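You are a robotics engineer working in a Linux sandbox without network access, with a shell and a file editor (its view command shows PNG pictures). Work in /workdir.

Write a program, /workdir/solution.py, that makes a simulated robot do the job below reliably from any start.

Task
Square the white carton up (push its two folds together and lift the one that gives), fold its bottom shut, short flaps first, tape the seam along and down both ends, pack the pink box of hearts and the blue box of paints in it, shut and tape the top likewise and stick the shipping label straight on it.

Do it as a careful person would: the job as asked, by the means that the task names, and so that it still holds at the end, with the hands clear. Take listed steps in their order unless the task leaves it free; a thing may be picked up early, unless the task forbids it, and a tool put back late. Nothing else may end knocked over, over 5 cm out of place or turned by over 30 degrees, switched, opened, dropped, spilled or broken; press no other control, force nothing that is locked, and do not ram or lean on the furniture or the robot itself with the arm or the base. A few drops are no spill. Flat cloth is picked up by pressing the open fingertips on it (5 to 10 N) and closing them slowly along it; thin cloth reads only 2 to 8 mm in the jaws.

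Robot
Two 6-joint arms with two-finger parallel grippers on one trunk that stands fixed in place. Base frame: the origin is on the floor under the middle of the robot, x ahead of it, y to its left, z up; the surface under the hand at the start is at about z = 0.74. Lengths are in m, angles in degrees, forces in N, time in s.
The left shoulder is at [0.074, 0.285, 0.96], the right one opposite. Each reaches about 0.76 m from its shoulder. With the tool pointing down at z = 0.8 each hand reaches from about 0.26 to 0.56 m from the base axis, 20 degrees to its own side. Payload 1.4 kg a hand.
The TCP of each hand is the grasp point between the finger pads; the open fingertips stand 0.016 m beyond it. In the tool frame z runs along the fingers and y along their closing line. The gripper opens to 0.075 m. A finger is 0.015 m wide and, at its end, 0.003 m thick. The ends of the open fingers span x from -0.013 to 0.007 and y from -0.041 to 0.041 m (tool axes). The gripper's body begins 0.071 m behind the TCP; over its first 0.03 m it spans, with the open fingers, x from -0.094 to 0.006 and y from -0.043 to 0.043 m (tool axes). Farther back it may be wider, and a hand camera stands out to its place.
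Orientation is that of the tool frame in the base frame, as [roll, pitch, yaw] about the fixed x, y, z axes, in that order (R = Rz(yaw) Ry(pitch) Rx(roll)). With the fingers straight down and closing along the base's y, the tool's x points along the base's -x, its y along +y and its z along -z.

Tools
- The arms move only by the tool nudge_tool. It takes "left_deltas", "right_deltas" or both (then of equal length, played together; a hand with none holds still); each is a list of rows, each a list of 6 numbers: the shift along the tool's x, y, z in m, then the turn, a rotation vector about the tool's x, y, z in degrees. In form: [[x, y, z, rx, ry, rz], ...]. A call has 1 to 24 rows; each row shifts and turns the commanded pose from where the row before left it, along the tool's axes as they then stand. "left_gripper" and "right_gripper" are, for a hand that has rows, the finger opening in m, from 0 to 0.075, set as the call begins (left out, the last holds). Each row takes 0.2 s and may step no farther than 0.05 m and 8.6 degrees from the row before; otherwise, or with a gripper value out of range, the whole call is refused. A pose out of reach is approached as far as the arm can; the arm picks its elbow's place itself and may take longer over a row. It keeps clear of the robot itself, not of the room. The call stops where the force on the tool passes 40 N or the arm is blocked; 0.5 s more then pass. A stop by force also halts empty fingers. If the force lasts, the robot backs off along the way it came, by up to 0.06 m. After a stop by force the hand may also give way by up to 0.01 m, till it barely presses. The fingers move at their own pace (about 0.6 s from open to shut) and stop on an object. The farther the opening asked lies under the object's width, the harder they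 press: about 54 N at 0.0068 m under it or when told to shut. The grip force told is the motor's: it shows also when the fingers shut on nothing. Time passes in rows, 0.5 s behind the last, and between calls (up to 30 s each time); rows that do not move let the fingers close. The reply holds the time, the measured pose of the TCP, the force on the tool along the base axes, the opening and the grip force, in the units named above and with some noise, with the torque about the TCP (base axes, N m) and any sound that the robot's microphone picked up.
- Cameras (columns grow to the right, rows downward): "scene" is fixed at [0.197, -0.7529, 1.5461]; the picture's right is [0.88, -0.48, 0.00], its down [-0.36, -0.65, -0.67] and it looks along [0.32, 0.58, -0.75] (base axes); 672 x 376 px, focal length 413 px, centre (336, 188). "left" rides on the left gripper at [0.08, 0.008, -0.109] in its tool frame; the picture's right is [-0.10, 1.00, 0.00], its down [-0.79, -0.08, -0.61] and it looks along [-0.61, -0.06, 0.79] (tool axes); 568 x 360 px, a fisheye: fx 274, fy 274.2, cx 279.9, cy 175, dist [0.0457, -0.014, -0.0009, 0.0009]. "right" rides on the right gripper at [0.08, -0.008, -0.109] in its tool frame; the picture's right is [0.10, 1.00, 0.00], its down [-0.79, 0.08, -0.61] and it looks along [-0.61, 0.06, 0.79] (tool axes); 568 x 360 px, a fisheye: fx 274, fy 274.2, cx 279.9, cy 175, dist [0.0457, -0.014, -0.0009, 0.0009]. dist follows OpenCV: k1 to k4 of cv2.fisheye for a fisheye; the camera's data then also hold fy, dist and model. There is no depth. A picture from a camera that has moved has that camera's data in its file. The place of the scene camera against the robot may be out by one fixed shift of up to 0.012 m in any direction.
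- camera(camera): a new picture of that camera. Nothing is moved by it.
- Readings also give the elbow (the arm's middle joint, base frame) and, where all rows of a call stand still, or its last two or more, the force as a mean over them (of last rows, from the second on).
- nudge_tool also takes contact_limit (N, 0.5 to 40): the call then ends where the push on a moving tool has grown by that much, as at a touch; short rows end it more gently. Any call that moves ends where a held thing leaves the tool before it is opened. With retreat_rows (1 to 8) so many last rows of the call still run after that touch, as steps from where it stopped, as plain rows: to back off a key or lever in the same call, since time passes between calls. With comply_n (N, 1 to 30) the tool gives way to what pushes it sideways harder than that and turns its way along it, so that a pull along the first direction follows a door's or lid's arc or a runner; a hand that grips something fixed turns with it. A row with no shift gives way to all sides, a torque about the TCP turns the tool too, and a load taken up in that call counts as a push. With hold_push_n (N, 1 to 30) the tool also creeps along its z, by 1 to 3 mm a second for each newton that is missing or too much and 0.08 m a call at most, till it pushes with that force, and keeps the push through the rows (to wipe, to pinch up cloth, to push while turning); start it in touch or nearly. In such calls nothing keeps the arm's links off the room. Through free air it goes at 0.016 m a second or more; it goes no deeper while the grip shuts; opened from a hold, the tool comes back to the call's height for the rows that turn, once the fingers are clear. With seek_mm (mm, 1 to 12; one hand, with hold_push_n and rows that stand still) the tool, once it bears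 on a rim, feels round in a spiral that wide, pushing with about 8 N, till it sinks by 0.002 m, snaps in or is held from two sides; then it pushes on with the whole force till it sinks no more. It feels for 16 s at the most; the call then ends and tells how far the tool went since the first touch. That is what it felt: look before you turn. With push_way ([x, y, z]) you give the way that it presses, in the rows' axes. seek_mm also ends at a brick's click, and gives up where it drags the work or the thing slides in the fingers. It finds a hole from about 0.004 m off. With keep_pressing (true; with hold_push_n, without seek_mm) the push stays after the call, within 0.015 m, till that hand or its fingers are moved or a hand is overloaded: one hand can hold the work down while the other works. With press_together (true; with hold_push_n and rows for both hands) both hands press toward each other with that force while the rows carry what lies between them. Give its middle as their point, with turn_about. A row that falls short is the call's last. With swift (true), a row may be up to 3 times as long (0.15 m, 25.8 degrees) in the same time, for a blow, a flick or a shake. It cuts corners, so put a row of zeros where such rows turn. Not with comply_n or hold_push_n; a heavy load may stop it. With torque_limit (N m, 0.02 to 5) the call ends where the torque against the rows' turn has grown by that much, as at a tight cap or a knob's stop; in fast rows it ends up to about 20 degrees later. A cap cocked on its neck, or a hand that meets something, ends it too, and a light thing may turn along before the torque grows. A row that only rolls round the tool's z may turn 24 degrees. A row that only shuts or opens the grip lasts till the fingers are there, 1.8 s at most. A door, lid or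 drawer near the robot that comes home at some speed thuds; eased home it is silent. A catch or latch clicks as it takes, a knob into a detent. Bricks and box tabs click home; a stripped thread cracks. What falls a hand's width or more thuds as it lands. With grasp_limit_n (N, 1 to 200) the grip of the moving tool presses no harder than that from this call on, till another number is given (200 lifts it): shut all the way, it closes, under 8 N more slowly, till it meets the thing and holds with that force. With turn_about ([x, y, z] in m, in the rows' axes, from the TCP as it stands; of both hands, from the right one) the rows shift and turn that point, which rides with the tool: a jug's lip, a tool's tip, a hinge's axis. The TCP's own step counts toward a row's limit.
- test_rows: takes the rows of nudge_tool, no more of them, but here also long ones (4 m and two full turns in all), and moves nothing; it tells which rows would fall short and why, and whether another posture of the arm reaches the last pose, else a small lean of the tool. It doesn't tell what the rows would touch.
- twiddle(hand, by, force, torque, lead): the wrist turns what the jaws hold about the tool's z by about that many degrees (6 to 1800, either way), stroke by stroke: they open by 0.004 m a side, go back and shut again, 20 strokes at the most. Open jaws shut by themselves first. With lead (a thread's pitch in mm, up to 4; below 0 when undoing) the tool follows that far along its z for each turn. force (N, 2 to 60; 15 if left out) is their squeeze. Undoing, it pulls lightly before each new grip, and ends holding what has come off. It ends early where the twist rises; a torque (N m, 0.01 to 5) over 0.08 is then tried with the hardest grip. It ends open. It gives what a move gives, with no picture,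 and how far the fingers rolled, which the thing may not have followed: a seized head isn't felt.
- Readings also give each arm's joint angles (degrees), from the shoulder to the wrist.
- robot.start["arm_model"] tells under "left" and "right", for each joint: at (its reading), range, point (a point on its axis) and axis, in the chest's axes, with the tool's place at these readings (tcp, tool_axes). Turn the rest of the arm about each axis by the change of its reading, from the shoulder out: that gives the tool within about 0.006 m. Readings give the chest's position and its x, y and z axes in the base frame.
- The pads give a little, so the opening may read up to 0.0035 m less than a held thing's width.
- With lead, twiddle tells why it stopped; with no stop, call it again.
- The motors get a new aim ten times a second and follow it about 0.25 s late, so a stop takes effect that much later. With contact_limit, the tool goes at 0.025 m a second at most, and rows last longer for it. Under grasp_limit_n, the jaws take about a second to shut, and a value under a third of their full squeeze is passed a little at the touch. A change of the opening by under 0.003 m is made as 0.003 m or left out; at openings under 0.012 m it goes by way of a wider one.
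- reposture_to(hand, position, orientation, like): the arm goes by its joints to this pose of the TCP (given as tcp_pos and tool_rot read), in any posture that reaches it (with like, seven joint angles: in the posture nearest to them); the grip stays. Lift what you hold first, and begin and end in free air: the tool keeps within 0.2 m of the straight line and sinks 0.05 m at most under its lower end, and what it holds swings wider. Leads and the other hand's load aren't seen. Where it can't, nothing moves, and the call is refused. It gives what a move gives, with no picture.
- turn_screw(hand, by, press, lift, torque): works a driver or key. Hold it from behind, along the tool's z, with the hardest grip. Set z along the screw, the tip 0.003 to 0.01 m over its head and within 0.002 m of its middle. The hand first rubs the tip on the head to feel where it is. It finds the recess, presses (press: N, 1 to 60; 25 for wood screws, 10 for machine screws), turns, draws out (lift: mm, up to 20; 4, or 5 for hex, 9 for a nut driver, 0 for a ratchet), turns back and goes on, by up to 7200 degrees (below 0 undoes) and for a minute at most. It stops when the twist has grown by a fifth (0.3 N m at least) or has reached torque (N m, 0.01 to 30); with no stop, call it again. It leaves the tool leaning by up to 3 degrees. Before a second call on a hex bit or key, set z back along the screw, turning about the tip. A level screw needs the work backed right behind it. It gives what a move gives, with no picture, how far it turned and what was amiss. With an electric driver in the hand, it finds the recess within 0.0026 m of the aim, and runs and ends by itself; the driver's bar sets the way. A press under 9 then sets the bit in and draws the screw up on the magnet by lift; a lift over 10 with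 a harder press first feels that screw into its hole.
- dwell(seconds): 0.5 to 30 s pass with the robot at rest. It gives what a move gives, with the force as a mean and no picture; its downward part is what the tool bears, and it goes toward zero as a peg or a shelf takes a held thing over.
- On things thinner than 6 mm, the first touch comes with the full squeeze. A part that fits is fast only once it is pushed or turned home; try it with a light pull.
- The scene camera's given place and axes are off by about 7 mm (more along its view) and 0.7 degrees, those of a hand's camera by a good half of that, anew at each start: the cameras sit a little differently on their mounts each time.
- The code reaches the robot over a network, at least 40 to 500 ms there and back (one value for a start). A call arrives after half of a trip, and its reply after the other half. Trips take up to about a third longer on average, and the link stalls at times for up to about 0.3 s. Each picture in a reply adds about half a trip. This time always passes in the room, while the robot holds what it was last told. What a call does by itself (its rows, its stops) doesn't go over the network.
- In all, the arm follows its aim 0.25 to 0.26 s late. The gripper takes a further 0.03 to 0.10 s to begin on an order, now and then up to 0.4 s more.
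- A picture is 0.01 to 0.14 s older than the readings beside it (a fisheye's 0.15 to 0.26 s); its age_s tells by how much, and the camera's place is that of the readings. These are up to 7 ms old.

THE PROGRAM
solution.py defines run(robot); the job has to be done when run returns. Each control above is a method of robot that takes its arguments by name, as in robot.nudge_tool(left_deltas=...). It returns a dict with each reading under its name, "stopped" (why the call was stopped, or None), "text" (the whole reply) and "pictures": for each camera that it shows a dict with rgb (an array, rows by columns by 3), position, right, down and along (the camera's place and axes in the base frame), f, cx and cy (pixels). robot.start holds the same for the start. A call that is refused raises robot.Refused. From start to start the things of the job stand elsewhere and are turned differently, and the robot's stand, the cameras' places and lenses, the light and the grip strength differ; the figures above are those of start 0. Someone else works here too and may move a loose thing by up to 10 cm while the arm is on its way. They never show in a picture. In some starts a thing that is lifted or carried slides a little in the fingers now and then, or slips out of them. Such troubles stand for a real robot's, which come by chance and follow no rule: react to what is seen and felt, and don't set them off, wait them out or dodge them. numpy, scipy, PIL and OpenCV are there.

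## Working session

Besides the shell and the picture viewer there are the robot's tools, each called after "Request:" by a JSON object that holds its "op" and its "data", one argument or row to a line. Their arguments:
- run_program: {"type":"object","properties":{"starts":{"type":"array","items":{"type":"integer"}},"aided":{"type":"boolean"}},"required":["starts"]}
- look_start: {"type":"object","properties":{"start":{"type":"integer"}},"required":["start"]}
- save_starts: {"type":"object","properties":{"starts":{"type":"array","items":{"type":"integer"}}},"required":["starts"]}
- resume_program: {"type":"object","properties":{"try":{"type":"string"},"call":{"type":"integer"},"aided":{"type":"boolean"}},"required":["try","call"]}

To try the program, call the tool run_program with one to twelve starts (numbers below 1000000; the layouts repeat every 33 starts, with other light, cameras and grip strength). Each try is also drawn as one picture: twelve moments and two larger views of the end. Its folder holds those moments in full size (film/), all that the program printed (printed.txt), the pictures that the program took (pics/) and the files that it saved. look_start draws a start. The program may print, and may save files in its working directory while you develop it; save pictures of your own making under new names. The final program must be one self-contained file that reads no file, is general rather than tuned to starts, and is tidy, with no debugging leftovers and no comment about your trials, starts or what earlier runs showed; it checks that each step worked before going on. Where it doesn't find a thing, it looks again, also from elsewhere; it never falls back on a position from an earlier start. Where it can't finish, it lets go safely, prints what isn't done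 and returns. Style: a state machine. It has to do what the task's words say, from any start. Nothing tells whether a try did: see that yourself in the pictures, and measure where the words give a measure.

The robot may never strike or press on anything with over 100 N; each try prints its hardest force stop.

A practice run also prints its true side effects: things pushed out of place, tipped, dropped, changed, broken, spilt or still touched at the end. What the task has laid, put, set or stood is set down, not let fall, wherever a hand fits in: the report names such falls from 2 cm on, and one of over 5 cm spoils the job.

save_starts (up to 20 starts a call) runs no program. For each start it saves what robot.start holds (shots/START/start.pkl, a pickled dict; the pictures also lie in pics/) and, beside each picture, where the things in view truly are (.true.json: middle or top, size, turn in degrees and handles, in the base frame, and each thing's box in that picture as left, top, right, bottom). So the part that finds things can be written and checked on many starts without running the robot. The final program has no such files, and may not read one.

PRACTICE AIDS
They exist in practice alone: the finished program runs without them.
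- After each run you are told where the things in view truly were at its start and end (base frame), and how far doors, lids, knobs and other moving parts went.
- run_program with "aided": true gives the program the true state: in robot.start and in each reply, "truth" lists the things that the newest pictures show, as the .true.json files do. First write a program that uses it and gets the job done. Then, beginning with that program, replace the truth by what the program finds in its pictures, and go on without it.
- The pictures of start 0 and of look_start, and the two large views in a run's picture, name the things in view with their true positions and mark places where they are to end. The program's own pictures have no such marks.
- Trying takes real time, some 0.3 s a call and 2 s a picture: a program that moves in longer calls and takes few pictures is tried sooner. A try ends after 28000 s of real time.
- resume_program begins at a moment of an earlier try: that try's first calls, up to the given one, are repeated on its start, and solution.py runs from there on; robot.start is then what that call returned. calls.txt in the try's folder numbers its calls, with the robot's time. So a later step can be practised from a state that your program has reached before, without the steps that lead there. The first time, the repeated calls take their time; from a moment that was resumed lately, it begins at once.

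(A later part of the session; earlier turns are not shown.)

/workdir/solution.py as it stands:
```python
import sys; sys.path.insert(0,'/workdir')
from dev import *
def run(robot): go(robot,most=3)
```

```bash
cd /workdir && sed -n 1,420p src/b_arms.py
```

```text
# ---------------------------------------------------------------- arms

STIFFNESS = np.radians([80, 80, 80, 10, 10, 10])  # N m a degree
FLEX = vec(0.04, 0.04, 0.04, 0.6, 0.6, 0.6)  # degrees a N m that the motors' readings miss
FRICTION = vec(0.3, 0.7, 1.0, 0.9, 0.55, 0.58)  # degrees
TRIM_LIMIT = vec(3, 4.5, 4, 14, 12, 12)
LEAST_COMMAND, MOST_COMMAND = LOWER + vec(1, 1, 16, 1, 1, 1), UPPER - 1
MOST_LEAD = 0.078  # a command much farther ahead of the tool counts as a blocked arm
ASTRAY = 0.05
FORCE_STEP = 1.5  # how much a push may grow in a row
HAND_WEIGHT, HAND_CENTRE = 9.5, vec(-0.04, 0, -0.11)
ARM_GUARD = 0.01
ELBOW_ROOM = 0.035
PAPER = vec(0.96, 1, 1)  # the colour of the palest things in a balanced picture
SIGHT = vec(-0.37, 0, 0.93)  # the middle of a hand camera's free view, in the tool frame


class Slipped(Setback):
    """What a hand carried has left it, above a known point."""

    def __init__(self, name, point):
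        super().__init__(f'the {name} slipped out of the hand')
        self.name, self.point = name, point


@dataclass
class Aim:
    """The tool point `at` is to be at p, with the tool turned R, pushing with `force`.

    Along the direction `soft` the place is left to what the tool touches.
    """
    p: np.ndarray
    R: np.ndarray
    at: np.ndarray = field(default_factory=TIP.copy)
    force: np.ndarray = field(default_factory=ZERO.copy)
    soft: np.ndarray = None

    @property
    def tcp(self):
        return self.p - self.R @ self.at

    def by(self, shift):
        return replace(self, p=self.p + shift)

    def back(self, distance):
        return self.by(-distance * self.R[:, 2])

    def pushing(self, force, soft=None):
        return replace(self, force=force, soft=soft)


@dataclass
class Load:
    """What a hand carries, in the tool frame."""
    name: str
    weight: float
    centre: np.ndarray
    spheres: np.ndarray


class Arm:
    """One arm: where it truly is, and which commands bring its soft joints to an aim."""

    def __init__(self, name, start):
        self.name, self.side = name, SIDES[name]
        self.offset, self.trim, self.sense, self.at_limit = np.zeros((4, 6))
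        self.base = ZERO, np.eye(3)
        self.friction = FRICTION.copy()
        self.load = self.aim = self.way_back = None
        self.adrift = False
        self.read(start)
        self.command, self.aim = self.reading, self.here()
        picture, (p, R) = start['pictures'][name], self.reading
        self.given_mount = R.T @ (picture['position'] - p), R.T @ camera_axes(picture)
        self.mount = self.given_mount

    def read(self, reply):
        turned = Rotation.from_euler('xyz', reply[self.name + '_tool_rot'], degrees=True)
        self.reading = np.array(reply[self.name + '_tcp_pos']), turned.as_matrix()
        self.gap, self.squeeze = reply[self.name + '_finger_gap'], reply[self.name + '_gripper_force']
        self.locate()

    def locate(self):
        self.q = self.true_angles(inverse(self.side, *self.reading)[0])
        self.p, self.R = self.pose(self.q)

    def pose(self, q):
        p, R = forward(self.side, q)
        return self.base[0] + p @ self.base[1].T, self.base[1] @ R

    def solve(self, aim):
        return inverse(self.side, (aim.tcp - self.base[0]) @ self.base[1], self.base[1].T @ aim.R)

    def true_angles(self, read):
        q = read + self.offset
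        return q - FLEX * (self.hand_torque(q) + self.work_torque(q, self.aim))

    def torque(self, q, at, force):
        p, R = forward(self.side, q)
        return force @ jacobian(self.side, q, p + R @ at)[:3]

    def hand_torque(self, q):
        return self.torque(q, HAND_CENTRE, HAND_WEIGHT * Z)

    def work_torque(self, q, aim):
        carrying = self.torque(q, self.load.centre, self.load.weight * Z) if self.load else 0
        return carrying + (self.torque(q, aim.at, aim.force) if aim else 0)

    def point(self, at=TIP):
        return self.p + self.R @ at

    def faces(self, point):
        return unit((point - self.point(self.mount[0])) @ self.R) @ SIGHT > cos(48)

    def leaning(self, p, lean, bearing=0):
        """Fingers down at p, their closing line across a bearing, leant away from the shoulder for reach."""
        return turn(np.cross(unit((p - shoulder(self.side)) * LEVEL), Z), lean) @ tool(bearing, 0)

    def eased(self, aim, margin=6):
        """The aim leant away from the shoulder just as far as the arm's reach needs."""
        axis = np.cross(unit((aim.p - shoulder(self.side)) * LEVEL), Z)
        return max((replace(aim, R=turn(axis, lean) @ aim.R) for lean in range(0, 45, 2)),
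                   key=lambda each: min(self.margin(each), margin))

    def here(self, at=TIP):
        return Aim(self.point(at), self.R, at)

    def posture(self, q):
        return Aim(*self.pose(q), ZERO)

    def angles(self, aim):
        """The posture for an aim. Where the joints' range ends, the place is kept rather than the turn."""
        low, high = LOWER + self.offset + vec(2, 2, 17, 2, 2, 2), UPPER + self.offset - 2
        q = self.solve(aim)[0]
        if ((low < q) & (q < high)).all():
            return q
        q, weights = np.clip(q, low, high), vec(20, 20, 20, 1, 1, 1)
        for _ in range(5):
            p, R = self.pose(q)
            missing = np.r_[aim.p - p - R @ aim.at, np.radians(R @ turn_between(R, aim.R))]
            slopes = np.vstack([weights[:, None] * jacobian(self.side, q, p + R @ aim.at), 0.1 * np.eye(6)])
            q = q + np.degrees(lsq_linear(slopes, np.r_[weights * missing, np.zeros(6)],
                                          np.radians([low - q, high - q]), method='bvls').x)
        return q

    def margin(self, *aims):
        """How many degrees the joints stay inside their range at these aims."""
        least = []
        for aim in aims:
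            q, margin = self.solve(aim)
            least.append(min(margin + 4, (q - self.offset - LOWER).min(), (UPPER + self.offset - q).min()))
        return min(least)

    def hand(self, gap=None):
        hand = hand_spheres(self.gap if gap is None else gap)
        return np.vstack([hand, self.load.spheres]) if self.load else hand

    def spheres(self, q=None, gap=None):
        return placed(arm_spheres(self.side, self.q if q is None else q, self.hand(gap)), *self.base)

    def as_read(self, q=None, gap=None):
        """The arm's spheres where the robot itself takes them to be, as it keeps the arms apart."""
        return arm_spheres(self.side, (self.q if q is None else q) - self.offset, self.hand(gap))

    def yielded(self, aim, lead=0.0):
        if aim.soft is None:
            return aim
        ahead = (self.point(aim.at) - aim.p) @ aim.soft + lead * np.sign(aim.force @ aim.soft)
        return aim.by(aim.soft * np.clip(ahead, -0.02, 0.02))

    def between(self, a, b, share, by_joints):
        if by_joints:
            p, R = self.pose(self.angles(a) * (1 - share) + self.angles(b) * share)
            p = p + R @ b.at
        else:
            p, R = (a.tcp + a.R @ b.at) * (1 - share) + b.p * share, a.R @ turn(turn_between(a.R, b.R), share)
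        return Aim(p, R, b.at, a.force * (1 - share) + b.force * share)

    def motor_angles(self, q, aim, allowance=0.0):
        """The command under which the arm bears its load and an aim's push at the true angles q."""
        work = self.work_torque(q, aim)
        lead = work / STIFFNESS + allowance
        lead *= MOST_LEAD / max(norm(forward(self.side, q + lead)[0] - forward(self.side, q)[0]), MOST_LEAD)
        q = q - self.offset + FLEX * (work + self.hand_torque(q)) + lead
        return np.clip(q, LEAST_COMMAND, MOST_COMMAND)

    def only_sags(self, rows, stop):
        """A loaded arm that has played all its rows is called blocked when its lag shows too little force."""
        return (self.load and f'row {rows} ({self.name} hand): the arm was blocked' in (stop or '')
                and norm(self.command[0] - self.reading[0]) < MOST_LEAD + 0.01)

    def commands(self, aims):
        """Joint commands for a way, with an allowance for sag and for friction."""
        resting, self.sense = self.q, np.zeros(6)
        commands = [inverse(self.side, *self.command)[0]]
        for aim in aims:
            q = self.angles(aim)
            if norm(turn_between(self.pose(q)[1], aim.R)) > 16:
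                raise Setback(f'the {self.name} hand cannot reach {aim.p.round(2)}')
            moves = np.abs(q - resting) > 0.12
            self.sense, resting = np.where(moves, np.sign(q - resting), self.sense), np.where(moves, q, resting)
            commands.append(self.motor_angles(q, aim, self.trim + self.friction * self.sense))
        self.at_limit = (commands[-1] == LEAST_COMMAND) | (commands[-1] == MOST_COMMAND)
        return commands


def stride(a, b, step, angle):
    """How many rows it takes from pose a to pose b."""
    return max(1, int(np.ceil(max(norm(b[0] - a[0]) / step, norm(turn_between(a[1], b[1])) / angle))))


class Rig:
    """Both arms and the cameras."""

    def __init__(self, robot):
        self.robot = robot
        self.arms = {name: Arm(name, robot.start) for name in SIDES}
        self.left, self.right = self.arms.values()
        self.scene_pose, self.gains = None, {}
        self.obstacles = {'table': Block(vec(0.7, 0, TABLE - 0.1), vec(1.2, 3, 0.2))}
        self.heard, self.lapsed = '', {}
        self.random = np.random.default_rng(0)

    def other(self, arm):
        return self.left if arm is self.right else self.right

    def call(self, control, **arguments):
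        try:
            reply = getattr(self.robot, control)(**arguments)
        except self.robot.Refused as refusal:
            raise Setback(f'{control} was refused: {refusal}')
        for arm in self.arms.values():
            arm.read(reply)
        self.heard += ''.join(line for line in reply['text'].splitlines() if line.startswith('heard'))
        return reply

    def send(self, poses, jaws, **options):
        """Plays commanded poses as rows; tells why they were stopped, if they were."""
        while any(poses.values()):
            arguments = {name + '_gripper': float(np.clip(gap, 0, OPEN)) for name, gap in jaws.items()}
            if self.lapsed:
                poses, arguments['swift'] = self.regained(poses), True
            for name, way in poses.items():
                arm = self.arms[name]
                way = [self.lapsed.pop(name, arm.command)] + way[:24]
                arguments[name + '_deltas'] = [[*map(float, R.T @ (p2 - p)), *map(float, turn_between(R, R2))]
                                               for (p, R), (p2, R2) in zip(way, way[1:])]
            reply = self.call('nudge_tool', **arguments, **options)
            for name, way in poses.items():
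                self.arms[name].command = way[:24][-1]
            if any(self.arms[name].only_sags(len(way[:24]), reply['stopped']) for name, way in poses.items()):
                self.lapsed = {name: arm.reading for name, arm in self.arms.items()}
            elif reply['stopped'] or 'hand out of reach' in reply['text']:
                for arm in map(self.arms.get, SIDES if reply['stopped'] else poses):
                    arm.command, arm.adrift = arm.reading, not reply['stopped']
                return reply['stopped'] or 'a hand fell short of its way'
            poses = {name: way[24:] for name, way in poses.items()}
        return None

    def regained(self, poses):
        """The poses after some that give both hands their lapsed commands back; at once, where a load would sink."""
        count, regained = len(next(iter(poses.values()))), {}
        for name, arm in self.arms.items():
            now, meant = (inverse(arm.side, *pose)[0] for pose in (self.lapsed.get(name, arm.command), arm.command))
            way = np.linspace(meant if arm.load else now, meant, 6)[1:]
            regained[name] = list(zip(*forward(arm.side, way))) + poses.get(name, [arm.command] * count)
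        return regained

    def way_points(self, legs, step, angle, by_joints):
        """Aims at even steps along the legs, equally many for each hand."""
        points = {name: [] for name in legs}
        last = {name: self.arms[name].yielded(self.arms[name].aim) for name in legs}
        for k in range(max(map(len, legs.values()))):
            goal = {name: self.arms[name].yielded(way[min(k, len(way) - 1)], 0.002) for name, way in legs.items()}
            count = max(max(stride((last[name].tcp, last[name].R), (aim.tcp, aim.R), step, angle),
                            int((norm(aim.force) - norm(last[name].force)) / FORCE_STEP)) for name, aim in goal.items())
            for name, aim in goal.items():
                points[name] += [self.arms[name].between(last[name], aim, (i + 1) / count, by_joints)
                                 for i in range(count)]
            last = goal
        return points

    def poses(self, points, still):
        commands = {name: self.arms[name].commands(aims) for name, aims in points.items()}
        poses = {name: [] for name in points}
        for k in range(len(next(iter(points.values())))):
            count = max(stride(forward(SIDES[name], way[k]), forward(SIDES[name], way[k + 1]), 0.044, 7.8)
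                        for name, way in commands.items())
            count = max(count, *(int(np.abs(way[k + 1] - way[k]).max() / 10) + 1 for way in commands.values()))
            for name, way in commands.items():
                poses[name] += zip(*forward(SIDES[name], np.linspace(way[k], way[k + 1], count + 1)[1:]))
        return {name: way + way[-1:] * still for name, way in poses.items()}

    def move(self, left=None, right=None, times=1, gain=0.7, step=0.03, angle=6, still=2, free=False,
             by_joints=False, jaws=None, retries=2):
        """Takes each hand through its aims, then trims its commands by `gain` of what is missing.

        A free move starts untrimmed. `times` repeats the last aim.
        """
        legs = {name: way if isinstance(way, list) else [way] for name, way in zip(SIDES, (left, right)) if way}
        arms = [self.arms[name] for name in legs]
        for _ in range(times):
            points = self.way_points(legs, step, angle, by_joints)
            before = {arm.name: arm.q for arm in arms}
            for arm in arms:
                arm.trim = arm.trim * (not free)
            poses = self.poses(points, still)
            for arm in arms:
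                legs[arm.name] = legs[arm.name][-1:]
                arm.aim = legs[arm.name][0]
            stopped = self.send(poses, jaws or {})
            if stopped:
                return self.after_stop(stopped, retries, gain=gain, step=step, jaws=jaws)
            if free and any(norm(arm.point(arm.aim.at) - arm.aim.p) > ASTRAY for arm in arms):
                return self.after_straying(arms, retries, by_joints=by_joints, jaws=jaws)
            for arm in arms:
                missing = np.where(arm.at_limit, 0, arm.angles(arm.yielded(arm.aim)) - arm.q)
                if not free:
                    arm.trim = np.clip(arm.trim + gain * missing, -TRIM_LIMIT, TRIM_LIMIT)
                elif still >= 3 and not arm.load:
                    lag = np.clip(missing * arm.sense, -0.6, 0.6) * (np.abs(arm.q - before[arm.name]) > 1.5)
                    arm.friction = np.clip(arm.friction + 0.25 * lag, 0.4 * FRICTION, 1.8 * FRICTION)

    def after_stop(self, reason, retries, **options):
        """A stop drops both hands' commands. Card that springs out of empty jaws, a command that has run too far
        ahead, or the jolt of a touch that was meant, is no reason to end a move."""
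        goals, harmless = {name: arm.aim for name, arm in self.arms.items()}, 'held thing' in reason
        for arm in self.arms.values():
            meant, arm.aim = arm.aim.force.any() and 'its limit' in reason, arm.here(arm.aim.at)
            if arm.load and 'held thing' in reason and f'{arm.name} hand' in reason:
                arm.load, lost = None, arm.load
                raise Slipped(lost.name, arm.point(lost.centre))
            if (meant or 'blocked' in reason) and f'{arm.name} hand' in reason:
                goals[arm.name] = replace(goals[arm.name], force=0.8 * goals[arm.name].force)
                arm.trim, retries, harmless = 0.3 * arm.trim, retries - 1, True
        if retries > 0 and harmless:
            return self.move(**goals, **options, retries=retries - 1)
        for arm in self.arms.values():
            arm.trim = np.zeros(6)
        raise Setback(reason)

    def after_straying(self, arms, retries, **options):
        """A hand that ends far from its aim may have another command than thought."""
        goals = {arm.name: arm.aim for arm in arms}
        for arm in arms:
            self.anchor(arm)
        if retries <= 0:
            raise Setback('a hand does not get to its aim')
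        self.move(**goals, **options, free=True, retries=retries - 2)

    def grip(self, limit=200, **gaps):
        stopped = self.send({name: [self.arms[name].command] for name in gaps}, gaps, grasp_limit_n=limit)
        if stopped:
            self.after_stop(stopped, 0)

    def draw_back(self):
        """Draws both hands back from whatever they may touch; empty jaws let go first."""
        for arm in self.arms.values():
            arm.aim, arm.trim = arm.here(), np.zeros(6)
            if arm.adrift:
                self.anchor(arm)
        self.move(self.left.aim, self.right.aim, free=True, still=4,
                  jaws={name: arm.gap + 0.024 for name, arm in self.arms.items()
                        if not arm.load and (arm.gap < 0.012 or arm.squeeze > 2)})
        for arm in self.arms.values():
            if not arm.load and self.room(arm.spheres()) < 0:
                self.step_clear(arm, [arm.aim.back(back) for back in (0.03, 0.06)])
        for arm in 3 * list(self.arms.values()):
            if self.clearance(arm, arm.q) < ELBOW_ROOM:
                self.step_clear(arm, [arm.here().back(back).by(vec(*shift, up)) for back, up, *shift in
                                      product((0, 0.03), (0.01, 0.04), (-0.015, 0, 0.015), (-0.015, 0, 0.015))])

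    def step_clear(self, arm, aims):
        """Takes a hand to that one of some near aims which leaves it the most room, as far as it gets."""
        aims = [aim for aim in aims if arm.margin(aim) > 2]
        if aims:
            room = self.clearance(arm, np.array([arm.angles(aim) for aim in aims]))
            with suppress(Setback):
                self.move(**{arm.name: aims[np.argmax(room)]}, free=True)
            if arm.adrift:
                self.anchor(arm)

    def anchor(self, arm):
        """Makes the commanded pose known again after a row fell short."""
        p, R = arm.reading
        self.call('reposture_to', hand=arm.name, position=p.tolist(),
                  orientation=Rotation.from_matrix(R).as_euler('xyz', degrees=True).tolist())
        arm.command, arm.adrift, arm.aim = (p, R), False, arm.here()
        self.lapsed.pop(arm.name, None)

    def room(self, spheres, ignore=()):
        """How far an arm's spheres, from the forearm on, are from the robot's body and from the obstacles."""
        lower = spheres[..., 6:, :]
        blocks = ROBOT_BODY + [block for name, block in self.obstacles.items() if name not in ignore]
        return np.min([(block.distance(lower[..., :3]) - lower[..., 3]).min(-1) for block in blocks], 0)

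    def clearance(self, arm, q, ignore=(), other_q=None):
        apart = sphere_gap(arm.as_read(q), self.other(arm).as_read(other_q)) - ARM_GUARD
        return np.minimum(apart, self.room(arm.spheres(q), ignore))

    def route(self, arm, goal, ignore):
        """Postures that lead round the obstacles to the goal, and how far the way cuts into them."""
        def judge(vias):
            ends = np.broadcast_to([arm.q, goal], (len(vias), 2, 6))
            corners = np.concatenate([ends[:, :1], vias, ends[:, 1:]], 1)
            way = np.linspace(corners[:, :-1], corners[:, 1:], 8, endpoint=False, axis=2).reshape(len(vias), -1, 6)
            gaps, tcp = self.clearance(arm, way, ignore), forward(arm.side, way)[0]
            wanted = np.minimum(ELBOW_ROOM, (at_ends + 0.25 * norm(tcp[:, :, None] - end_points)).min(-1) - 0.004)
            lack = np.maximum(wanted - gaps, 0).max(1)
            length = np.abs(np.diff(corners, axis=1)).max(2).sum(1) / 400 + norm(np.diff(tcp, axis=1)).sum(1) / 2
            return lack, 100 * lack + length + bool(arm.load) * tcp[..., 2].mean(1)

        at_ends = self.clearance(arm, np.array([arm.q, goal]), ignore)
        end_points = forward(arm.side, np.array([arm.q, goal]))[0]
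        best, spread = np.linspace(arm.q, goal, 4)[1:3], np.full((2, 6), 22.0)
        lack = judge(best[None])[0][0]
        if lack == 0:
            return [], 0
```

```bash
cd /workdir && W=260 ./lg 272 290 116_start104 | grep -v "fit "; echo; W=260 ./lg 326 346 116_start121 | grep -v "fit "
```

```text
#272 down_left_wall:2636 l e[-1 0 0] 0d F[0 0 0] R1 g0 BW=90 Bb=90 Fb=90 Lb=90 Ft=2 |386 -54 861 y-82 t90
#273 down_left_wall:2637 l e[0 1 -1] 0d F[0 0 0] R2 g0 BW=90 Bb=90 Fb=90 Lb=90 Ft=2 |386 -54 861 y-82 t90
#274 down_left_wall:2638 l e[-4 3 1] 1d F[1 -1 -6] R12 g0 L41/3 BW=90 Bb=90 Fb=90 Lb=90 Ft=2 |386 -54 861 y-82 t90
#275 down_left_wall:2639 l e[1 1 1] 0d F[0 1 -13] R11 g0 L80/9 BW=90 Bb=90 Fb=90 Lb=90 Ft=2 |386 -54 861 y-82 t90
#276 roll:2608 r e[-5 -9 -1] 3d F[0 0 -7] R8 g22 H[90 -19 -6][-2 -1 10] BW=90 Bb=90 Fb=90 Lb=90 Ft=2 |386 -54 861 y-82 t90
#277 roll:2608 r e[-2 -7 0] 2d F[0 1 -7] R7 g22 H[89 -20 -6][-3 -1 10] BW=90 Bb=90 Fb=90 Lb=90 Ft=2 |386 -54 861 y-82 t90 >> ['heard: rip']
#278 roll:2608 r e[-1 -4 0] 2d F[0 0 -7] R9 g22 H[90 -20 -6][-2 -2 10] BW=90 Bb=90 Fb=90 Lb=90 Ft=2 |386 -54 861 y-82 t90
#279 roll:2608 r e[0 -5 0] 2d F[-1 0 -7] R10 g22 H[89 -20 -6][-3 -1 10] G46/46/34/35 BW=90 Bb=90 Fb=90 Lb=90 Ft=2 |386 -54 861 y-82 t90
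#280 roll:2608 r e[-1 -4 0] 2d F[-1 0 -7] R8 g22 H[90 -20 -6][-2 -1 9] G42/44/31/32 BW=90 Bb=90 Fb=90 Lb=90 Ft=2 |386 -54 861 y-82 t90 >> ['heard: rip']
#281 roll:2608 r e[0 -7 0] 2d F[-1 0 -7] R9 g22 H[89 -20 -6][-2 -1 10] G41/42/29/30 BW=90 Bb=90 Fb=90 Lb=90 Ft=2 |386 -54 861 y-82 t90
#282 roll:2608 r e[0 -4 0] 2d F[-1 0 -7] R9 g22 H[90 -20 -7][-2 -1 9] G38/41/26/29 BW=90 Bb=90 Fb=90 Lb=90 Ft=2 |386 -54 861 y-82 t90 >> ['heard: rip']
#283 roll:2608 r e[0 -6 0] 2d F[-1 0 -8] R8 g22 H[91 -20 -7][-1 0 9] G38/39/26/28 BW=90 Bb=90 Fb=90 Lb=90 Ft=2 |386 -54 861 y-82 t90
#284 roll:2608 r e[0 -7 30] 7d F[0 -1 -6] R5 g22 H[87 -19 -9][-5 1 6] BW=90 Bb=90 Fb=90 Lb=90 Ft=2 |386 -54 861 y-82 t90 >> ['heard: rip']
#285 roll:2608 r e[-1 -9 27] 9d F[0 -1 -8] R4 g22 H[87 -21 -8][-5 -1 7] BW=90 Bb=90 Fb=90 Lb=90 Ft=2 |386 -54 861 y-82 t90
#286 roll:2608 r e[-1 -9 28] 6d F[0 0 -10] R7 g22 H[87 -22 -8][-4 -1 8] BW=90 Bb=90 Fb=90 Lb=90 Ft=2 |386 -54 861 y-82 t90
#287 roll:2608 r e[0 -8 27] 6d F[0 0 -11] R6 g22 H[88 -22 -9][-4 -1 8] BW=90 Bb=90 Fb=90 Lb=90 Ft=2 |386 -54 861 y-82 t90
!! SETBACK Setback the roller does not get over the rim [('tape',2950),('lay',2669),('down_left_wall',2646)]
== #287 587s recover
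#288 draw_back:609 l e[0 -9 5] 2d F[0 2 1] R5 g24 r e[-1 1 3] 2d F[0 0 -1] R4 g22 H[90 -18 -8][-3 1 8] BW=90 Bb=90 Fb=90 Lb=90 Ft=2 |387 -54 861 y-82 t90
#289 step_clear:626 l e[-1 1 -4] 0d F[0 1 1] R3 g24 G18/20/19/20 BW=90 Bb=90 Fb=90 Lb=90 Ft=2 |387 -54 861 y-82 t90
#290 step_clear:626 l e[0 1 0] 0d F[0 0 0] R7 g24 BW=90 Bb=90 Fb=90 Lb=90 Ft=2 |387 -54 861 y-82 t90

#326 roll:2608 r e[7 9 10] 3d F[-1 0 -7] R7 g22 H[51 -14 2][-42 1 14] BW=91 Bb=90 Fb=90 Lb=90 Rb=90 |380 -59 861 y-89 t90
#328 down_left_wall:2636 l e[-10 7 -11] 2d F[0 0 2] R1 g0 BW=91 Bb=90 Fb=90 Lb=90 Rb=90 |380 -59 861 y-89 t90
#329 down_left_wall:2637 l e[-5 5 -8] 1d F[0 0 1] R2 g0 BW=91 Bb=90 Fb=90 Lb=90 Rb=90 |380 -59 861 y-89 t90
#330 down_left_wall:2638 l e[-4 3 2] 1d F[1 -1 -6] R12 g0 G39/41/30/34 BW=91 Bb=90 Fb=90 Lb=90 Rb=90 |381 -59 861 y-89 t90
#331 down_left_wall:2639 l e[1 1 2] 0d F[0 2 -13] R8 g0 L76/10 G38/41/27/31 BW=91 Bb=90 Fb=90 Lb=90 Rb=90 |381 -59 861 y-89 t90
#332 roll:2608 r e[4 2 1] 2d F[-1 0 -4] R9 g22 H[51 -13 2][-42 2 14] G40/38/29/28 BW=91 Bb=90 Fb=90 Lb=90 Rb=90 |381 -59 861 y-89 t90
#333 roll:2608 r e[4 2 1] 2d F[-1 0 -4] R9 g22 H[51 -13 2][-42 2 14] G41/37/31/27 BW=91 Bb=90 Fb=90 Lb=90 Rb=90 |381 -59 861 y-89 t90
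#334 roll:2608 r e[3 2 2] 2d F[-1 0 -4] R9 g22 H[51 -14 1][-41 3 14] G40/35/30/25 BW=91 Bb=90 Fb=90 Lb=90 Rb=90 |381 -59 861 y-89 t90
#335 roll:2608 r e[4 2 3] 1d F[-1 0 -4] R10 g22 H[51 -13 1][-42 2 13] G37/33/27/22 BW=91 Bb=90 Fb=90 Lb=90 Rb=90 |380 -58 861 y-89 t90
#336 roll:2608 r e[2 2 -2] 1d F[-1 0 -4] R9 g22 H[53 -13 0][-40 2 13] G37/31/26/20 BW=91 Bb=90 Fb=90 Lb=90 Rb=90 |380 -58 861 y-89 t90
#337 roll:2608 r e[5 3 -2] 0d F[-1 1 -4] R10 g22 H[57 -2 -1][-36 17 11] G37/29/26/18 BW=91 Bb=90 Fb=90 Lb=90 Rb=90 |380 -58 861 y-89 t90
#338 roll:2608 r e[3 1 -9] 3d F[-1 0 -5] R12 g22 H[61 -12 -5][-32 3 7] G37/27/30/17 BW=91 Bb=90 Fb=90 Lb=90 Rb=90 |380 -58 861 y-89 t90
#339 roll:2608 r e[3 -6 36] 11d F[-1 -1 -6] R23 g22 H[56 -4 -6][-36 16 5] G34/41/33/34 BW=91 Bb=90 Fb=90 Lb=90 Rb=90 |380 -58 861 y-89 t90 >> ['heard: rip']
#340 roll:2608 r e[0 0 25] 2d F[0 0 -5] R7 g22 H[59 -16 -7][-34 0 4] G35/35/32/25 BW=91 Bb=90 Fb=90 Lb=90 Rb=90 |380 -58 861 y-89 t90
#341 roll:2608 r e[3 0 12] 1d F[-1 0 -4] R8 g22 H[57 -14 -6][-36 3 6] G34/37/32/26 BW=91 Bb=90 Fb=90 Lb=90 Rb=90 |380 -58 861 y-89 t90
#342 roll:2608 r e[2 1 10] 1d F[-1 0 -4] R9 g22 H[56 -13 -5][-37 4 7] G36/33/34/22 BW=91 Bb=90 Fb=90 Lb=90 Rb=90 |380 -58 861 y-89 t90
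!! SETBACK Setback the roller does not get over the rim [('tape',2950),('lay',2669),('down_left_wall',2646)]
== #342 724s recover
#343 draw_back:609 l e[-1 -5 3] 1d F[0 0 0] R4 g24 r e[2 6 1] 2d F[0 0 -4] R7 g22 H[60 -20 -8][-33 -6 4] G30/38/31/39 BW=91 Bb=89 Fb=90 Lb=90 Rb=90 |381 -53 861 y-89 t90 >> ['right hand out of reach,approached as far as the arm can: row 3 (row 3: the arm is st
!! SETBACK Setback a hand fell short of its way [('recover',3046),('draw_back',609),('move',560),('after_stop',587)]
== #343 726s recover
#346 draw_back:609 l e[0 -1 1] 0d F[0 0 0] R1 g24 r e[0 3 -26] 2d F[0 0 3] R4 g22 L55/5 q[71 86 20 -30 153 -80] c[71 83 18 -31 153 -85] T[-1 -3 -2] H[64 -7 -7][-28 14 5] G31/35/31/35 BW=91 Bb=89 Fb=90 Lb=90 Rb=90 |381 -54 861 y-90 t90 >> ['stopped in row 5 (ri
```

```bash
cd /workdir && cat dev.py; echo; W=260 ./lg 0 9999 116_start103 | grep -E "down_left_wall" | head -16
```

```text
"dev harness: logs, pickles the job at each state, resumes"
import prog,pickle,sys,os,traceback
from prog import *
np.set_printoptions(precision=3,suppress=True,linewidth=200)
S=dict(n=0,truth={},job=None,fresh={},t=0)
def log(*a):
    with open('log.txt','a') as f: print(*a,file=f)
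def brief(T):
    o=[]
    for n,t in T.items():
        if 'now' in t and n.startswith('white'):
            w=n.split()
            if len(w)>4 and abs(t['now'])<1.5: continue
            if len(w)==4 and w[2]!='back': continue
            o.append(w[2][0].upper()+(w[3][0] if len(w)>4 else 'W')+'=%.0f'%t['now'])
    s=' '.join(sorted(o,key=lambda a:(a[1],a[0])))
    if 'white carton' in T: t=T['white carton'];s+=" |%d %d %d"%tuple(round(x*1e3) for x in t['centre'])+f" y{t['yaw']:.0f} t{t['tilt']}"
    if 'label' in S.get('state','') and 'shipping label' in T: t=T['shipping label'];s=s[s.find('|'):]+" L%d %d %d"%tuple(round(x*1e3) for x in t['centre'])+f" y{t['yaw']:.0f} t{t['tilt']} z{t['foot_top_z']}"
    return s
def push(a):
    "force at the aim point, from the joints' deflection"
    rd=inverse(a.side,*a.reading)[0];tau=STIFFNESS*(inverse(a.side,*a.command)[0]-rd-a.friction*a.sense)-a.work_torque(a.q,None)
    Jp=jacobian(a.side,a.q,a.point(a.aim.at))[:3];w=1/np.array([0.4,1.0,1.2,0.15,0.1,0.1])
    return np.linalg.lstsq(Jp.T*w[:,None],tau*w,rcond=None)[0]
def where():
    fr=[f for f in traceback.extract_stack() if f.filename.endswith(('prog.py','solution.py')) and f.name not in('call','send','move','travel','grip','look','work','enter','run','after_stop','<lambda>','<listcomp>')]
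    return '/'.join(f.name for f in fr[-2:])+':%d'%fr[-1].lineno if fr else ''
class Robot:
    def __init__(s,r): s.r=r;s.start=r.start;s.Refused=r.Refused;s.see(r.start)
    def see(s,reply):
        if 'truth' in reply:
            S['fresh']={t['name']:t for t in reply['truth']};S['truth'].update(S['fresh'])
    def __getattr__(s,name):
        def f(**k):
            try: reply=getattr(s.r,name)(**k)
            except s.r.Refused as e: log('REFUSED',e);raise
            S['n']+=1;s.see(reply);S['t']=reply.get('time_s',S['t']);S['hands']=[h for h in SIDES if h+'_deltas' in k]
            if name=='camera': log(f"#{S['n']} pic {k['camera']} {where()}")
            return reply
        return f
_call=Rig.call;_send=Rig.send
def call(rig,control,**k):
    reply=_call(rig,control,**k);S['reply']=reply
    S.setdefault('odd',[]).extend(l[:150] for l in reply['text'].split('\n') if not l.startswith(('left_','right_','time_s','chest','left joints','right joints','stops so')))
    return reply
def dropping(rig,poses,jaws,**k):
    "practice: lets the gun go in the n-th free carrying move"
    a=rig.right
    if S.get('drop') is not None and 'right' in poses and a.load and a.load.name=='gun' and any(f.name in('travel','cut') for f in traceback.extract_stack()) and len(poses['right'])>9:
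        S['drop']-=len(poses['right'])-3
        if S['drop']<0:
            n=len(poses['right'])-3+S['drop']+1;S['drop']=None
            _send(rig,{h:w[:n] for h,w in poses.items()},jaws,**k);_send(rig,{'right':[a.command]*2},{'right':0.04});_send(rig,{'right':[a.command]*3},{'right':0});log('   DROPPED at',a.p)
            return 'stopped in row 1 (right hand): the held thing left the tool'
    return _send(rig,poses,jaws,**k)
def send(rig,poses,jaws,**k):
    r=dropping(rig,poses,jaws,**k);o=[]
    for h in poses:
        a=rig.arms[h];A=a.aim;c=poses[h][-1];d=norm(c[0]-a.reading[0])
        lag=f" L{d*1e3:.0f}/{np.abs(inverse(a.side,*c)[0]-inverse(a.side,*a.reading)[0]).max():.0f}" if d>0.04 else ''
        if norm(a.point(A.at)-A.p)>0.02 and not A.force.any(): lag+=f" q{inverse(a.side,*a.reading)[0].round().astype(int).tolist()} c{inverse(a.side,*c)[0].round().astype(int).tolist()} T{np.round(S['reply'][h+'_contact_force']).astype(int).tolist()}"
        o.append(f"{h[0]} e{((a.point(A.at)-A.p)*1000).round().astype(int).tolist()} {norm(turn_between(A.R,a.R)):.0f}d F{push(a).round().astype(int).tolist()} R{norm(np.array(S['reply'][h+'_contact_force'])):.0f} g{a.gap*1e3:.0f}{lag}".replace(', ',' '))
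    for h in poses:
        a=rig.arms[h];k={'gun':'red tape gun','pink box':'pink box of hearts','blue box':'blue box of paints'}.get(a.load and a.load.name)
        if k in S['fresh']:
            t=S['fresh'][k];f=lambda p:((np.array(p)-a.p)@a.R*1e3).round().astype(int).tolist()
            o.append(('H%s'%f(t['centre'])+('%s'%f(t['handles'][0]) if t.get('handles') else '')).replace(', ',' '))
    odd=S.pop('odd',[])
    A=list(rig.arms.values());cm=[arm_spheres(a.side,inverse(a.side,*(poses[a.name][-1] if a.name in poses else a.command))[0],hand_spheres(a.gap)) for a in A];ms=[arm_spheres(a.side,inverse(a.side,*a.reading)[0],hand_spheres(a.gap)) for a in A]
    G=[sphere_gap(a,b)*1e3 for a,b in((ms[0],ms[1]),(ms[0],cm[1]),(cm[0],ms[1]),(cm[0],cm[1]))]
    if min(G)<35: o.append('G%.0f/%.0f/%.0f/%.0f'%tuple(G))
    log(f"#{S['n']} {S['t']:.0f}s {where()}",' '.join(o),brief(S['fresh']),*(['>>',odd] if odd else []))
    for k,cams in S.get('snap',{}).items():
        if k in where() and 'look' not in where() and not any(f.name=='travel' for f in traceback.extract_stack()):
            for cam in cams: rig.look(cam)
    return r
Rig.call=call;Rig.send=send
_look=Rig.look
def look(rig,camera):
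    v=_look(rig,camera);v.n=S['n'];v.truth=dict(S['fresh'])
    c=copy(v);c.rgb=cv2.imencode('.png',v.rgb)[1];c.free=cv2.imencode('.png',v.free)[1]
    with open('views.pkl','ab') as f: pickle.dump(c,f)
    return v
Rig.look=look
def views(run):
    out=[]
    with open(f'/workdir/runs/{run}/views.pkl','rb') as f:
        while True:
            try: v=pickle.load(f)
            except EOFError: return out
            v.rgb=cv2.imdecode(v.rgb,-1);v.free=cv2.imdecode(v.free,-1);out.append(v)
def save(job,state):
    r=job.rig.robot;job.rig.robot=None
    pickle.dump((job,state,S['truth']),open(f"job_{S['n']}.pkl",'wb'));job.rig.robot=r
def load(run,n=None):
    import glob
    if n is None: n=max(int(f.split('_')[-1][:-4]) for f in glob.glob(f'/workdir/runs/{run}/job_*.pkl'))
    return pickle.load(open(f'/workdir/runs/{run}/job_{n}.pkl','rb'))
class Halt(BaseException): pass
def halt(): raise Halt
def go(robot,resume=None,stop=None,state=None,then=None,cls=None,most=9,snap={},drop=None):
    S['snap']=snap;S['drop']=drop and int(np.random.default_rng(int(abs(robot.start['right_tcp_pos'][1]*1e4+robot.start['left_tcp_pos'][0]*1e4))).integers(*drop))
    cls=cls or Job;r=Robot(robot)
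    if resume:
        job,st,T=load(*resume);job.__class__=cls;job.rig.robot=r;S['n']=resume[1];S['truth']={**T,**S['truth']};state=state or st
    else: job=cls(r)
    pass
    S['job']=job;_enter=cls.enter
    def enter(self,st):
        S['state']=st;save(self,st);msg=f"== #{S['n']} {S['t']:.0f}s {st}";log(msg)
        if st==stop: raise Halt
        try: return _enter(self,st)
        except TROUBLES as e: log('!! SETBACK',type(e).__name__,e,[(f.name,f.lineno) for f in traceback.extract_tb(e.__traceback__)[2:]]);S['bad']=S.get('bad',0)+1;(S['bad']>most) and (save(self,None),halt());raise
    cls.enter=enter
    try: job.work(state or 'survey');save(job,None)
    except Halt: pass
    except Exception: log(traceback.format_exc());print(traceback.format_exc()[-120:]);save(job,None);return
    if then: then(job);save(job,None)
_fit=prog.fit
def fit(shape,guess,spread,views,colour,*a,**k):
    f=_fit(shape,guess,spread,views,colour,*a,**k)
    if S['job']: log(f"   fit {colour} {''.join(v.camera[0] for v in views)[:6]} s{f.support:.2f}",(f.state*np.r_[1e3,1e3,np.ones(len(f.state)-2)]).round(0).astype(int).tolist(),'+-',(f.doubt*np.r_[1e3,1e3,np.ones(len(f.state)-2)]).round(1).tolist()[:4])
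    return f
prog.fit=fit

_planned=Taping.planned.__func__
def planned(cls,scene):
    t=_planned(cls,scene);log(f"   leeway {t.leeway():.2f} slant {t.slant:.0f} pitch {t.pitch:.0f} hold",(t.hold.p-scene.carton.rim).round(3),t.hold.R[:,2].round(2));return t
Taping.planned=classmethod(planned)
def upgrade(job):
    job.rig.__dict__.setdefault('gains',{});job.rig.__dict__.setdefault('lapsed',{});job.visits=Counter();job.failures=Counter()
    if isinstance(job.scene.__dict__.setdefault('fallen_gun',None),tuple): job.scene.fallen_gun=None;job.scene.forget('gun')
    for a in job.rig.arms.values(): a.__dict__.setdefault('squeeze',0)
    for c in (job.boxes,job.gun): c.arm.__dict__.setdefault('way_back',getattr(c,'taken',None))
_load=load
def load(*a):
    r=_load(*a);upgrade(r[0]);return r

#271 down_left_wall:2636 l e[-4 2 -4] 1d F[0 0 0] R2 g0 BW=93 Bb=90 Fb=90 Lb=90 |381 -65 861 y-87 t90
#272 down_left_wall:2637 l e[-2 3 -2] 0d F[0 0 0] R2 g0 BW=93 Bb=90 Fb=90 Lb=90 |381 -65 861 y-87 t90
#273 down_left_wall:2638 l e[-1 3 2] 1d F[0 -1 -6] R12 g0 L44/4 G42/42/34/34 BW=93 Bb=90 Fb=90 Lb=90 Bt=2 |382 -65 861 y-87 t90
#274 down_left_wall:2639 l e[2 1 2] 0d F[0 1 -12] R13 g0 L80/9 G42/42/35/34 BW=93 Bb=90 Fb=90 Lb=90 Bt=2 |382 -65 861 y-87 t90
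#285 down_left_wall:2652 l e[0 -2 2] 0d F[0 0 0] R3 g0 G37/34/34/32 BW=93 Bb=90 Fb=90 Lb=90 |377 -66 861 y-88 t90
#286 down_left_wall:2653 l e[-2 -2 1] 0d F[1 1 -2] R2 g0 BW=93 Bb=90 Fb=90 Lb=90 |377 -67 861 y-88 t90
#506 down_left_wall:2636 l e[1 0 -4] 0d F[0 1 1] R4 g0 BW=93 Lb=90 Bt=90 Ft=90 Lt=90 |533 -75 792 y-89 t90
#507 down_left_wall:2637 l e[-1 2 -5] 1d F[0 0 1] R3 g0 BW=93 Lb=90 Bt=90 Ft=90 Lt=90 |533 -75 792 y-89 t90
#508 down_left_wall:2638 l e[-3 3 2] 1d F[0 -1 -6] R12 g0 L45/3 G38/43/29/34 BW=93 Lb=90 Bt=90 Ft=90 Lt=90 |533 -75 792 y-89 t90
#509 down_left_wall:2639 l e[2 1 2] 0d F[0 1 -12] R11 g0 L79/9 G39/44/31/35 BW=93 Lb=90 Bt=90 Ft=90 Lt=90 |533 -75 792 y-89 t90
#521 down_left_wall:2652 l e[-2 1 -9] 1d F[0 1 2] R2 g0 BW=93 Lb=90 Bt=90 Ft=90 Lt=90 |531 -81 792 y-91 t90
#523 down_left_wall:2653 l e[-4 1 -5] 1d F[0 -1 1] R3 g0 BW=93 Lb=90 Bt=90 Ft=90 Lt=90 |531 -81 792 y-91 t90
```

```bash
cd /workdir && for d in runs/116_*; do echo -n "$d: "; grep -E "roll:2608" $d/log.txt | grep -oE "H\[[^]]*\]\[[^]]*\]" | sed -n '10p;18p' | tr '\n' ' '; grep -E "leeway" $d/log.txt | tail -1 | cut -c1-60; done; W=230 ./lg 205 272 116_start104 | cut -c1-230
```

```text
runs/116_start100: H[47 -14 -7][-46 2 5] H[45 -14 -10][-48 2 2]    leeway 2.09 slant -3 pitch 76 hold [-0.042  0.007  0.003]
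runs/116_start101: H[48 -15 -5][-45 3 6] H[48 -18 -5][-45 0 7]    leeway 2.39 slant -3 pitch 76 hold [-0.038  0.009  0.003]
runs/116_start102: H[51 -13 -7][-41 5 7] H[47 -16 -8][-45 0 5]    leeway 2.44 slant -3 pitch 76 hold [-0.045 -0.001  0.003]
runs/116_start103: H[49 -18 -1][-44 0 11] H[52 -17 -2][-41 1 11]    leeway 1.61 slant -1 pitch 76 hold [-0.04  -0.001  0.003]
runs/116_start104: H[88 -12 -4][-5 3 11] H[90 -19 -6][-2 -1 10]    leeway 2.86 slant 6 pitch 80 hold [-0.044 -0.009  0.003] 
runs/116_start105: H[47 -19 -10][-47 -2 -7] H[53 -17 -7][-40 1 -3]    leeway 1.53 slant -7 pitch 76 hold [-0.015 -0.008  0.003]
runs/116_start106: H[51 -15 -8][-42 3 5] H[49 -17 -8][-44 0 6]    leeway 1.78 slant -1 pitch 76 hold [-0.044 -0.014  0.003]
runs/116_start119: H[53 -16 3][-40 1 13] H[54 -15 1][-38 1 12]    leeway 2.23 slant -4 pitch 77 hold [-0.04   0.005  0.003]
runs/116_start120: H[47 -20 -14][-45 -2 1] H[52 -17 -11][-40 1 6]    leeway 2.27 slant -0 pitch 76 hold [-0.033  0.004  0.003]
runs/116_start121: H[48 -13 2][-45 2 12] H[51 -14 2][-42 1 14]    leeway 2.49 slant 7 pitch 81 hold [-0.045 -0.004  0.003] 
runs/116_start127: H[46 -17 -8][-47 0 4] H[49 -18 -6][-44 0 8]    leeway 2.47 slant -2 pitch 78 hold [-0.02  -0.006  0.003]
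runs/116_start99: H[48 -17 0][-46 0 2] H[52 -17 1][-41 1 4]    leeway 0.81 slant -7 pitch 78 hold [-0.041 -0.004  0.003]
#205 press_long_flaps:2525 l e[11 8 -8] 3d F[1 0 -5] R6 g0 r e[-17 -2 -11] 5d F[-1 -1 -4] R5 g0 BW=90 Bb=90 Fb=88 Lb=90 Rb=90 |391 -53 861 y-83 t90
#206 press_long_flaps:2525 l e[7 -3 5] 2d F[0 0 -7] R8 g0 L56/4 r e[0 2 5] 1d F[0 -1 -5] R8 g0 BW=90 Bb=90 Fb=90 Lb=90 Rb=90 |391 -53 861 y-83 t90
#207 press_long_flaps:2526 l e[0 -1 -1] 0d F[0 1 0] R3 g0 r e[-3 1 -9] 2d F[0 -1 1] R2 g0 BW=90 Bb=48 Fb=48 Lb=87 Rb=87 |391 -53 861 y-83 t90
   fit card slr s0.80 [453,-47,-84,91,87,88,48,49] +- [0.3,0.8,0.2,0.6]
== #210 410s close_carton
   leeway 2.90 slant 7 pitch 78 hold [-0.04  -0.008  0.003] [ 0.32 -0.36 -0.88]
== #210 410s take_gun
#212 turn_round:2003 l e[0 -3 -6] 1d F[-2 0 3] R2 g0 BW=90 Bb=48 Fb=48 Lb=87 Rb=87 |391 -53 861 y-83 t90
#213 hover:1806 r e[-2 4 -4] 0d F[0 0 1] R1 g60 BW=90 Bb=48 Fb=48 Rb=87 |391 -53 861 y-83 t90
   fit red sr s0.99 [371,-452,18] +- [1.3,0.7,0.6]
   fit red sr s0.99 [371,-452,18] +- [1.3,0.7,0.6]
#216 go:1785 r e[-1 3 -2] 0d F[0 0 0] R2 g60 BW=90 Bb=48 Fb=48 Lb=87 Rb=87 |391 -53 861 y-83 t90
#217 go:1785 r e[0 -1 -2] 0d F[0 0 2] R2 g60 Fb=48 Lb=87 Rb=87 |391 -53 861 y-83 t90
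#218 go:1785 r e[1 1 1] 0d F[0 0 1] R4 g60 Fb=48 Lb=87 Rb=87 |391 -53 861 y-83 t90
#219 seize:1813 r e[1 1 1] 0d F[0 0 0] R3 g22 Fb=48 Lb=87 Rb=87 |391 -53 861 y-83 t90
#220 go:1785 r e[1 1 1] 0d F[0 0 -1] R6 g22 H[-61 16 9][31 -2 -4] BW=90 Bb=48 Fb=48 Lb=87 Rb=87 |391 -53 861 y-83 t90
#221 put:1830 r e[-1 2 0] 1d F[0 0 -1] R6 g22 H[-58 9 9][33 -10 -5] Lb=87 |391 -53 861 y-83 t90
#222 go:1785 r e[0 1 -2] 0d F[0 0 1] R3 g22 H[-59 9 9][33 -9 -5] Lb=87 |391 -53 861 y-83 t90
#223 go:1785 r e[-1 2 1] 1d F[0 -1 -1] R5 g22 H[-59 8 9][34 -10 -5] Lb=87 |391 -53 861 y-83 t90
#224 go:1785 r e[2 -2 1] 0d F[0 -1 -1] R3 g22 H[-59 9 8][33 -10 -5] Lb=87 |391 -53 861 y-83 t90
#225 go:1785 r e[2 -2 1] 1d F[0 0 -1] R4 g22 Lb=87 |391 -53 861 y-83 t90
#226 let_go:1827 r e[1 -1 0] 0d F[0 0 -1] R3 g60 Lb=87 |391 -53 861 y-83 t90
#227 go:1785 r e[1 1 2] 0d F[0 0 -2] R1 g60 Lb=87 |391 -53 861 y-83 t90
   fit red sr s0.97 [303,-539,64] +- [0.7,1.0,0.6]
   fit red sr s0.97 [303,-539,64] +- [0.7,1.0,0.6]
== #229 455s take_gun
#230 clasp:2536 r e[0 1 2] 0d F[0 0 -1] R2 g60 Bb=48 Fb=48 Lb=87 Rb=87 |391 -53 861 y-83 t90
#232 clasp:2537 l e[-1 -4 1] 1d F[0 1 2] R5 g75 BW=90 Bb=48 Fb=48 Lb=87 Rb=87 |391 -53 861 y-83 t90
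#233 clasp:2538 l e[0 -1 -6] 1d F[0 0 1] R5 g75 BW=90 Bb=48 Fb=48 Lb=87 Rb=87 |391 -53 861 y-83 t90
#234 clasp:2538 l e[0 -1 -3] 0d F[0 1 2] R5 g75 BW=90 Bb=48 Fb=48 Lb=87 Rb=87 |391 -53 861 y-83 t90
#235 clasp:2539 l e[-4 2 -4] 0d F[0 1 -1] R4 g75 BW=90 Bb=64 Fb=64 Lb=88 Rb=88 |387 -54 861 y-82 t90
#236 clasp:2541 l e[-2 1 2] 0d F[0 1 -5] R7 g60 L43/3 BW=90 Bb=72 Fb=73 Lb=89 Rb=88 |387 -54 861 y-82 t90
#237 clasp:2541 l e[-3 1 4] 0d F[0 0 -8] R10 g44 L64/4 BW=90 Bb=86 Fb=86 Lb=89 Rb=89 |387 -54 861 y-82 t90
#238 clasp:2542 l e[-3 1 4] 1d F[0 1 -12] R11 g44 L77/7 BW=90 Bb=90 Fb=90 Lb=90 Rb=90 |387 -54 861 y-82 t90
#239 clasp:2542 l e[-2 0 4] 0d F[0 0 -11] R15 g44 L80/6 BW=90 Bb=90 Fb=90 Lb=90 Rb=90 |388 -54 861 y-82 t90
#240 hover:1806 r e[0 1 0] 1d F[0 0 0] R2 g60 BW=90 Bb=90 Fb=90 Lb=90 Rb=90 |389 -54 861 y-82 t90
   fit red slr s0.89 [303,-540,64] +- [0.5,0.8,0.4]
   fit red slr s0.88 [303,-541,64] +- [0.6,0.8,0.4]
#244 go:1785 r e[2 2 0] 0d F[0 0 1] R1 g60 BW=90 Bb=90 Fb=90 Lb=90 Bt=2 |389 -54 861 y-82 t90
#245 go:1785 r e[0 0 -1] 0d F[0 0 1] R2 g60 BW=90 Bb=90 Fb=90 Lb=90 Bt=2 |389 -54 861 y-82 t90
#246 go:1785 r e[1 0 0] 0d F[0 0 1] R4 g60 BW=90 Bb=90 Fb=90 Lb=90 Bt=2 |389 -54 861 y-82 t90
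#247 seize:1813 r e[1 0 0] 0d F[0 0 1] R2 g22 BW=90 Bb=90 Fb=90 Lb=90 Bt=2 |389 -54 861 y-82 t90
#248 go:1785 r e[1 1 3] 0d F[0 0 -1] R5 g22 H[56 -9 -7][-37 9 3] BW=90 Bb=90 Fb=90 Lb=90 Bt=2 |389 -54 861 y-82 t90
== #248 492s tape
#250 up_right_wall:2614 r e[2 2 5] 0d F[0 0 0] R6 g22 L47/8 H[50 -16 6][-44 2 13] BW=90 Bb=90 Fb=90 Lb=90 Bt=2 |389 -54 861 y-82 t90
#251 roll:2608 r e[1 0 -1] 0d F[-1 0 1] R2 g22 H[49 -15 6][-44 3 13] BW=90 Bb=90 Fb=90 Lb=90 Bt=2 |389 -54 861 y-82 t90
#252 roll:2608 r e[4 1 8] 1d F[-2 -1 1] R6 g22 L43/5 H[50 -14 7][-43 2 13] BW=90 Bb=90 Fb=90 Lb=90 Bt=2 |389 -54 861 y-82 t90
#253 roll:2608 r e[-2 0 -3] 0d F[-1 0 0] R8 g22 L55/5 H[50 -15 6][-43 2 13] BW=90 Bb=90 Fb=90 Lb=90 Bt=2 |389 -54 861 y-82 t90
#254 roll:2608 r e[-2 -3 -4] 1d F[2 6 -2] R10 g22 L68/6 H[50 -15 5][-44 2 12] BW=90 Bb=90 Fb=90 Lb=90 Bt=2 |389 -54 861 y-82 t90
#255 roll:2608 r e[-1 -3 -3] 0d F[0 6 -1] R9 g22 L68/7 H[50 -15 6][-44 2 12] BW=90 Bb=90 Fb=90 Lb=90 Bt=2 |389 -54 861 y-82 t90 >> ['heard: rip']
#256 roll:2608 r e[-1 -3 -1] 0d F[0 6 -1] R9 g22 L68/7 H[50 -15 5][-44 2 12] BW=90 Bb=90 Fb=90 Lb=90 Bt=2 |389 -54 861 y-82 t90 >> ['heard: rip']
#257 roll:2608 r e[-1 1 -1] 0d F[0 2 -1] R7 g22 L61/5 H[50 -15 5][-44 2 12] BW=90 Bb=90 Fb=90 Lb=90 Bt=2 |389 -54 861 y-82 t90
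#258 roll:2608 r e[5 4 12] 2d F[1 0 -1] R8 g22 L60/5 H[50 -14 6][-45 3 12] BW=90 Bb=90 Fb=90 Lb=90 Bt=2 |389 -54 861 y-82 t90
#259 roll:2608 r e[10 14 23] 4d F[-3 -1 -1] R4 g22 H[85 -11 -3][-8 4 12] BW=90 Bb=90 Fb=90 Lb=90 Bt=2 |389 -54 861 y-82 t90 >> ['heard: rip']
#260 roll:2608 r e[13 10 29] 5d F[-1 -1 -11] R10 g22 L93/10 H[88 -12 -4][-5 3 11] BW=90 Bb=90 Fb=90 Lb=90 Bt=2 |389 -54 861 y-82 t90 >> ['heard: rip']
#261 roll:2608 r e[8 5 31] 3d F[-5 -1 -8] R5 g22 L88/13 H[88 -13 -5][-5 2 11] BW=90 Bb=90 Fb=90 Lb=90 Bt=2 |390 -54 861 y-82 t90 >> ['heard: rip']
#262 along_seam:2629 l e[-1 0 -3] 1d F[0 0 1] R3 g44 BW=90 Bb=90 Fb=90 Lb=90 Bt=2 |389 -54 861 y-82 t90
#264 along_seam:2630 l e[0 0 -2] 0d F[-1 0 1] R2 g0 BW=90 Bb=90 Fb=90 Lb=90 Bt=2 |389 -54 861 y-82 t90
#265 roll:2608 r e[6 5 33] 2d F[-3 0 -11] R8 g22 L91/12 H[87 -14 -5][-5 1 11] BW=90 Bb=90 Fb=90 Lb=90 Bt=2 |389 -54 861 y-82 t90 >> ['heard: rip']
#266 roll:2608 r e[7 2 34] 2d F[-1 1 -14] R10 g22 L93/12 H[86 -15 -5][-6 0 11] BW=90 Bb=90 Fb=90 Lb=90 Bt=2 |389 -54 861 y-82 t90 >> ['heard: rip']
#267 roll:2608 r e[6 -6 33] 3d F[-1 1 -16] R11 g22 L83/9 H[87 -18 -5][-5 -1 11] BW=90 Bb=90 Fb=90 Lb=90 |388 -54 861 y-82 t90
#268 roll:2608 r e[-1 -12 24] 8d F[-1 -1 -15] R9 g22 L60/10 H[87 -19 -4][-6 -2 11] BW=90 Bb=90 Fb=90 Lb=90 Ft=2 |387 -54 861 y-82 t90 >> ['heard: rip']
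#269 roll:2608 r e[-6 -16 15] 6d F[-1 0 -9] R6 g22 H[87 -20 -5][-4 -1 10] BW=90 Bb=90 Fb=90 Lb=90 Ft=2 |387 -54 861 y-82 t90
#270 roll:2608 r e[-6 -13 5] 5d F[-1 1 -8] R8 g22 H[89 -19 -5][-2 -1 10] BW=90 Bb=90 Fb=90 Lb=90 Ft=2 |387 -54 861 y-82 t90 >> ['heard: rip']
#272 down_left_wall:2636 l e[-1 0 0] 0d F[0 0 0] R1 g0 BW=90 Bb=90 Fb=90 Lb=90 Ft=2 |386 -54 861 y-82 t90
```

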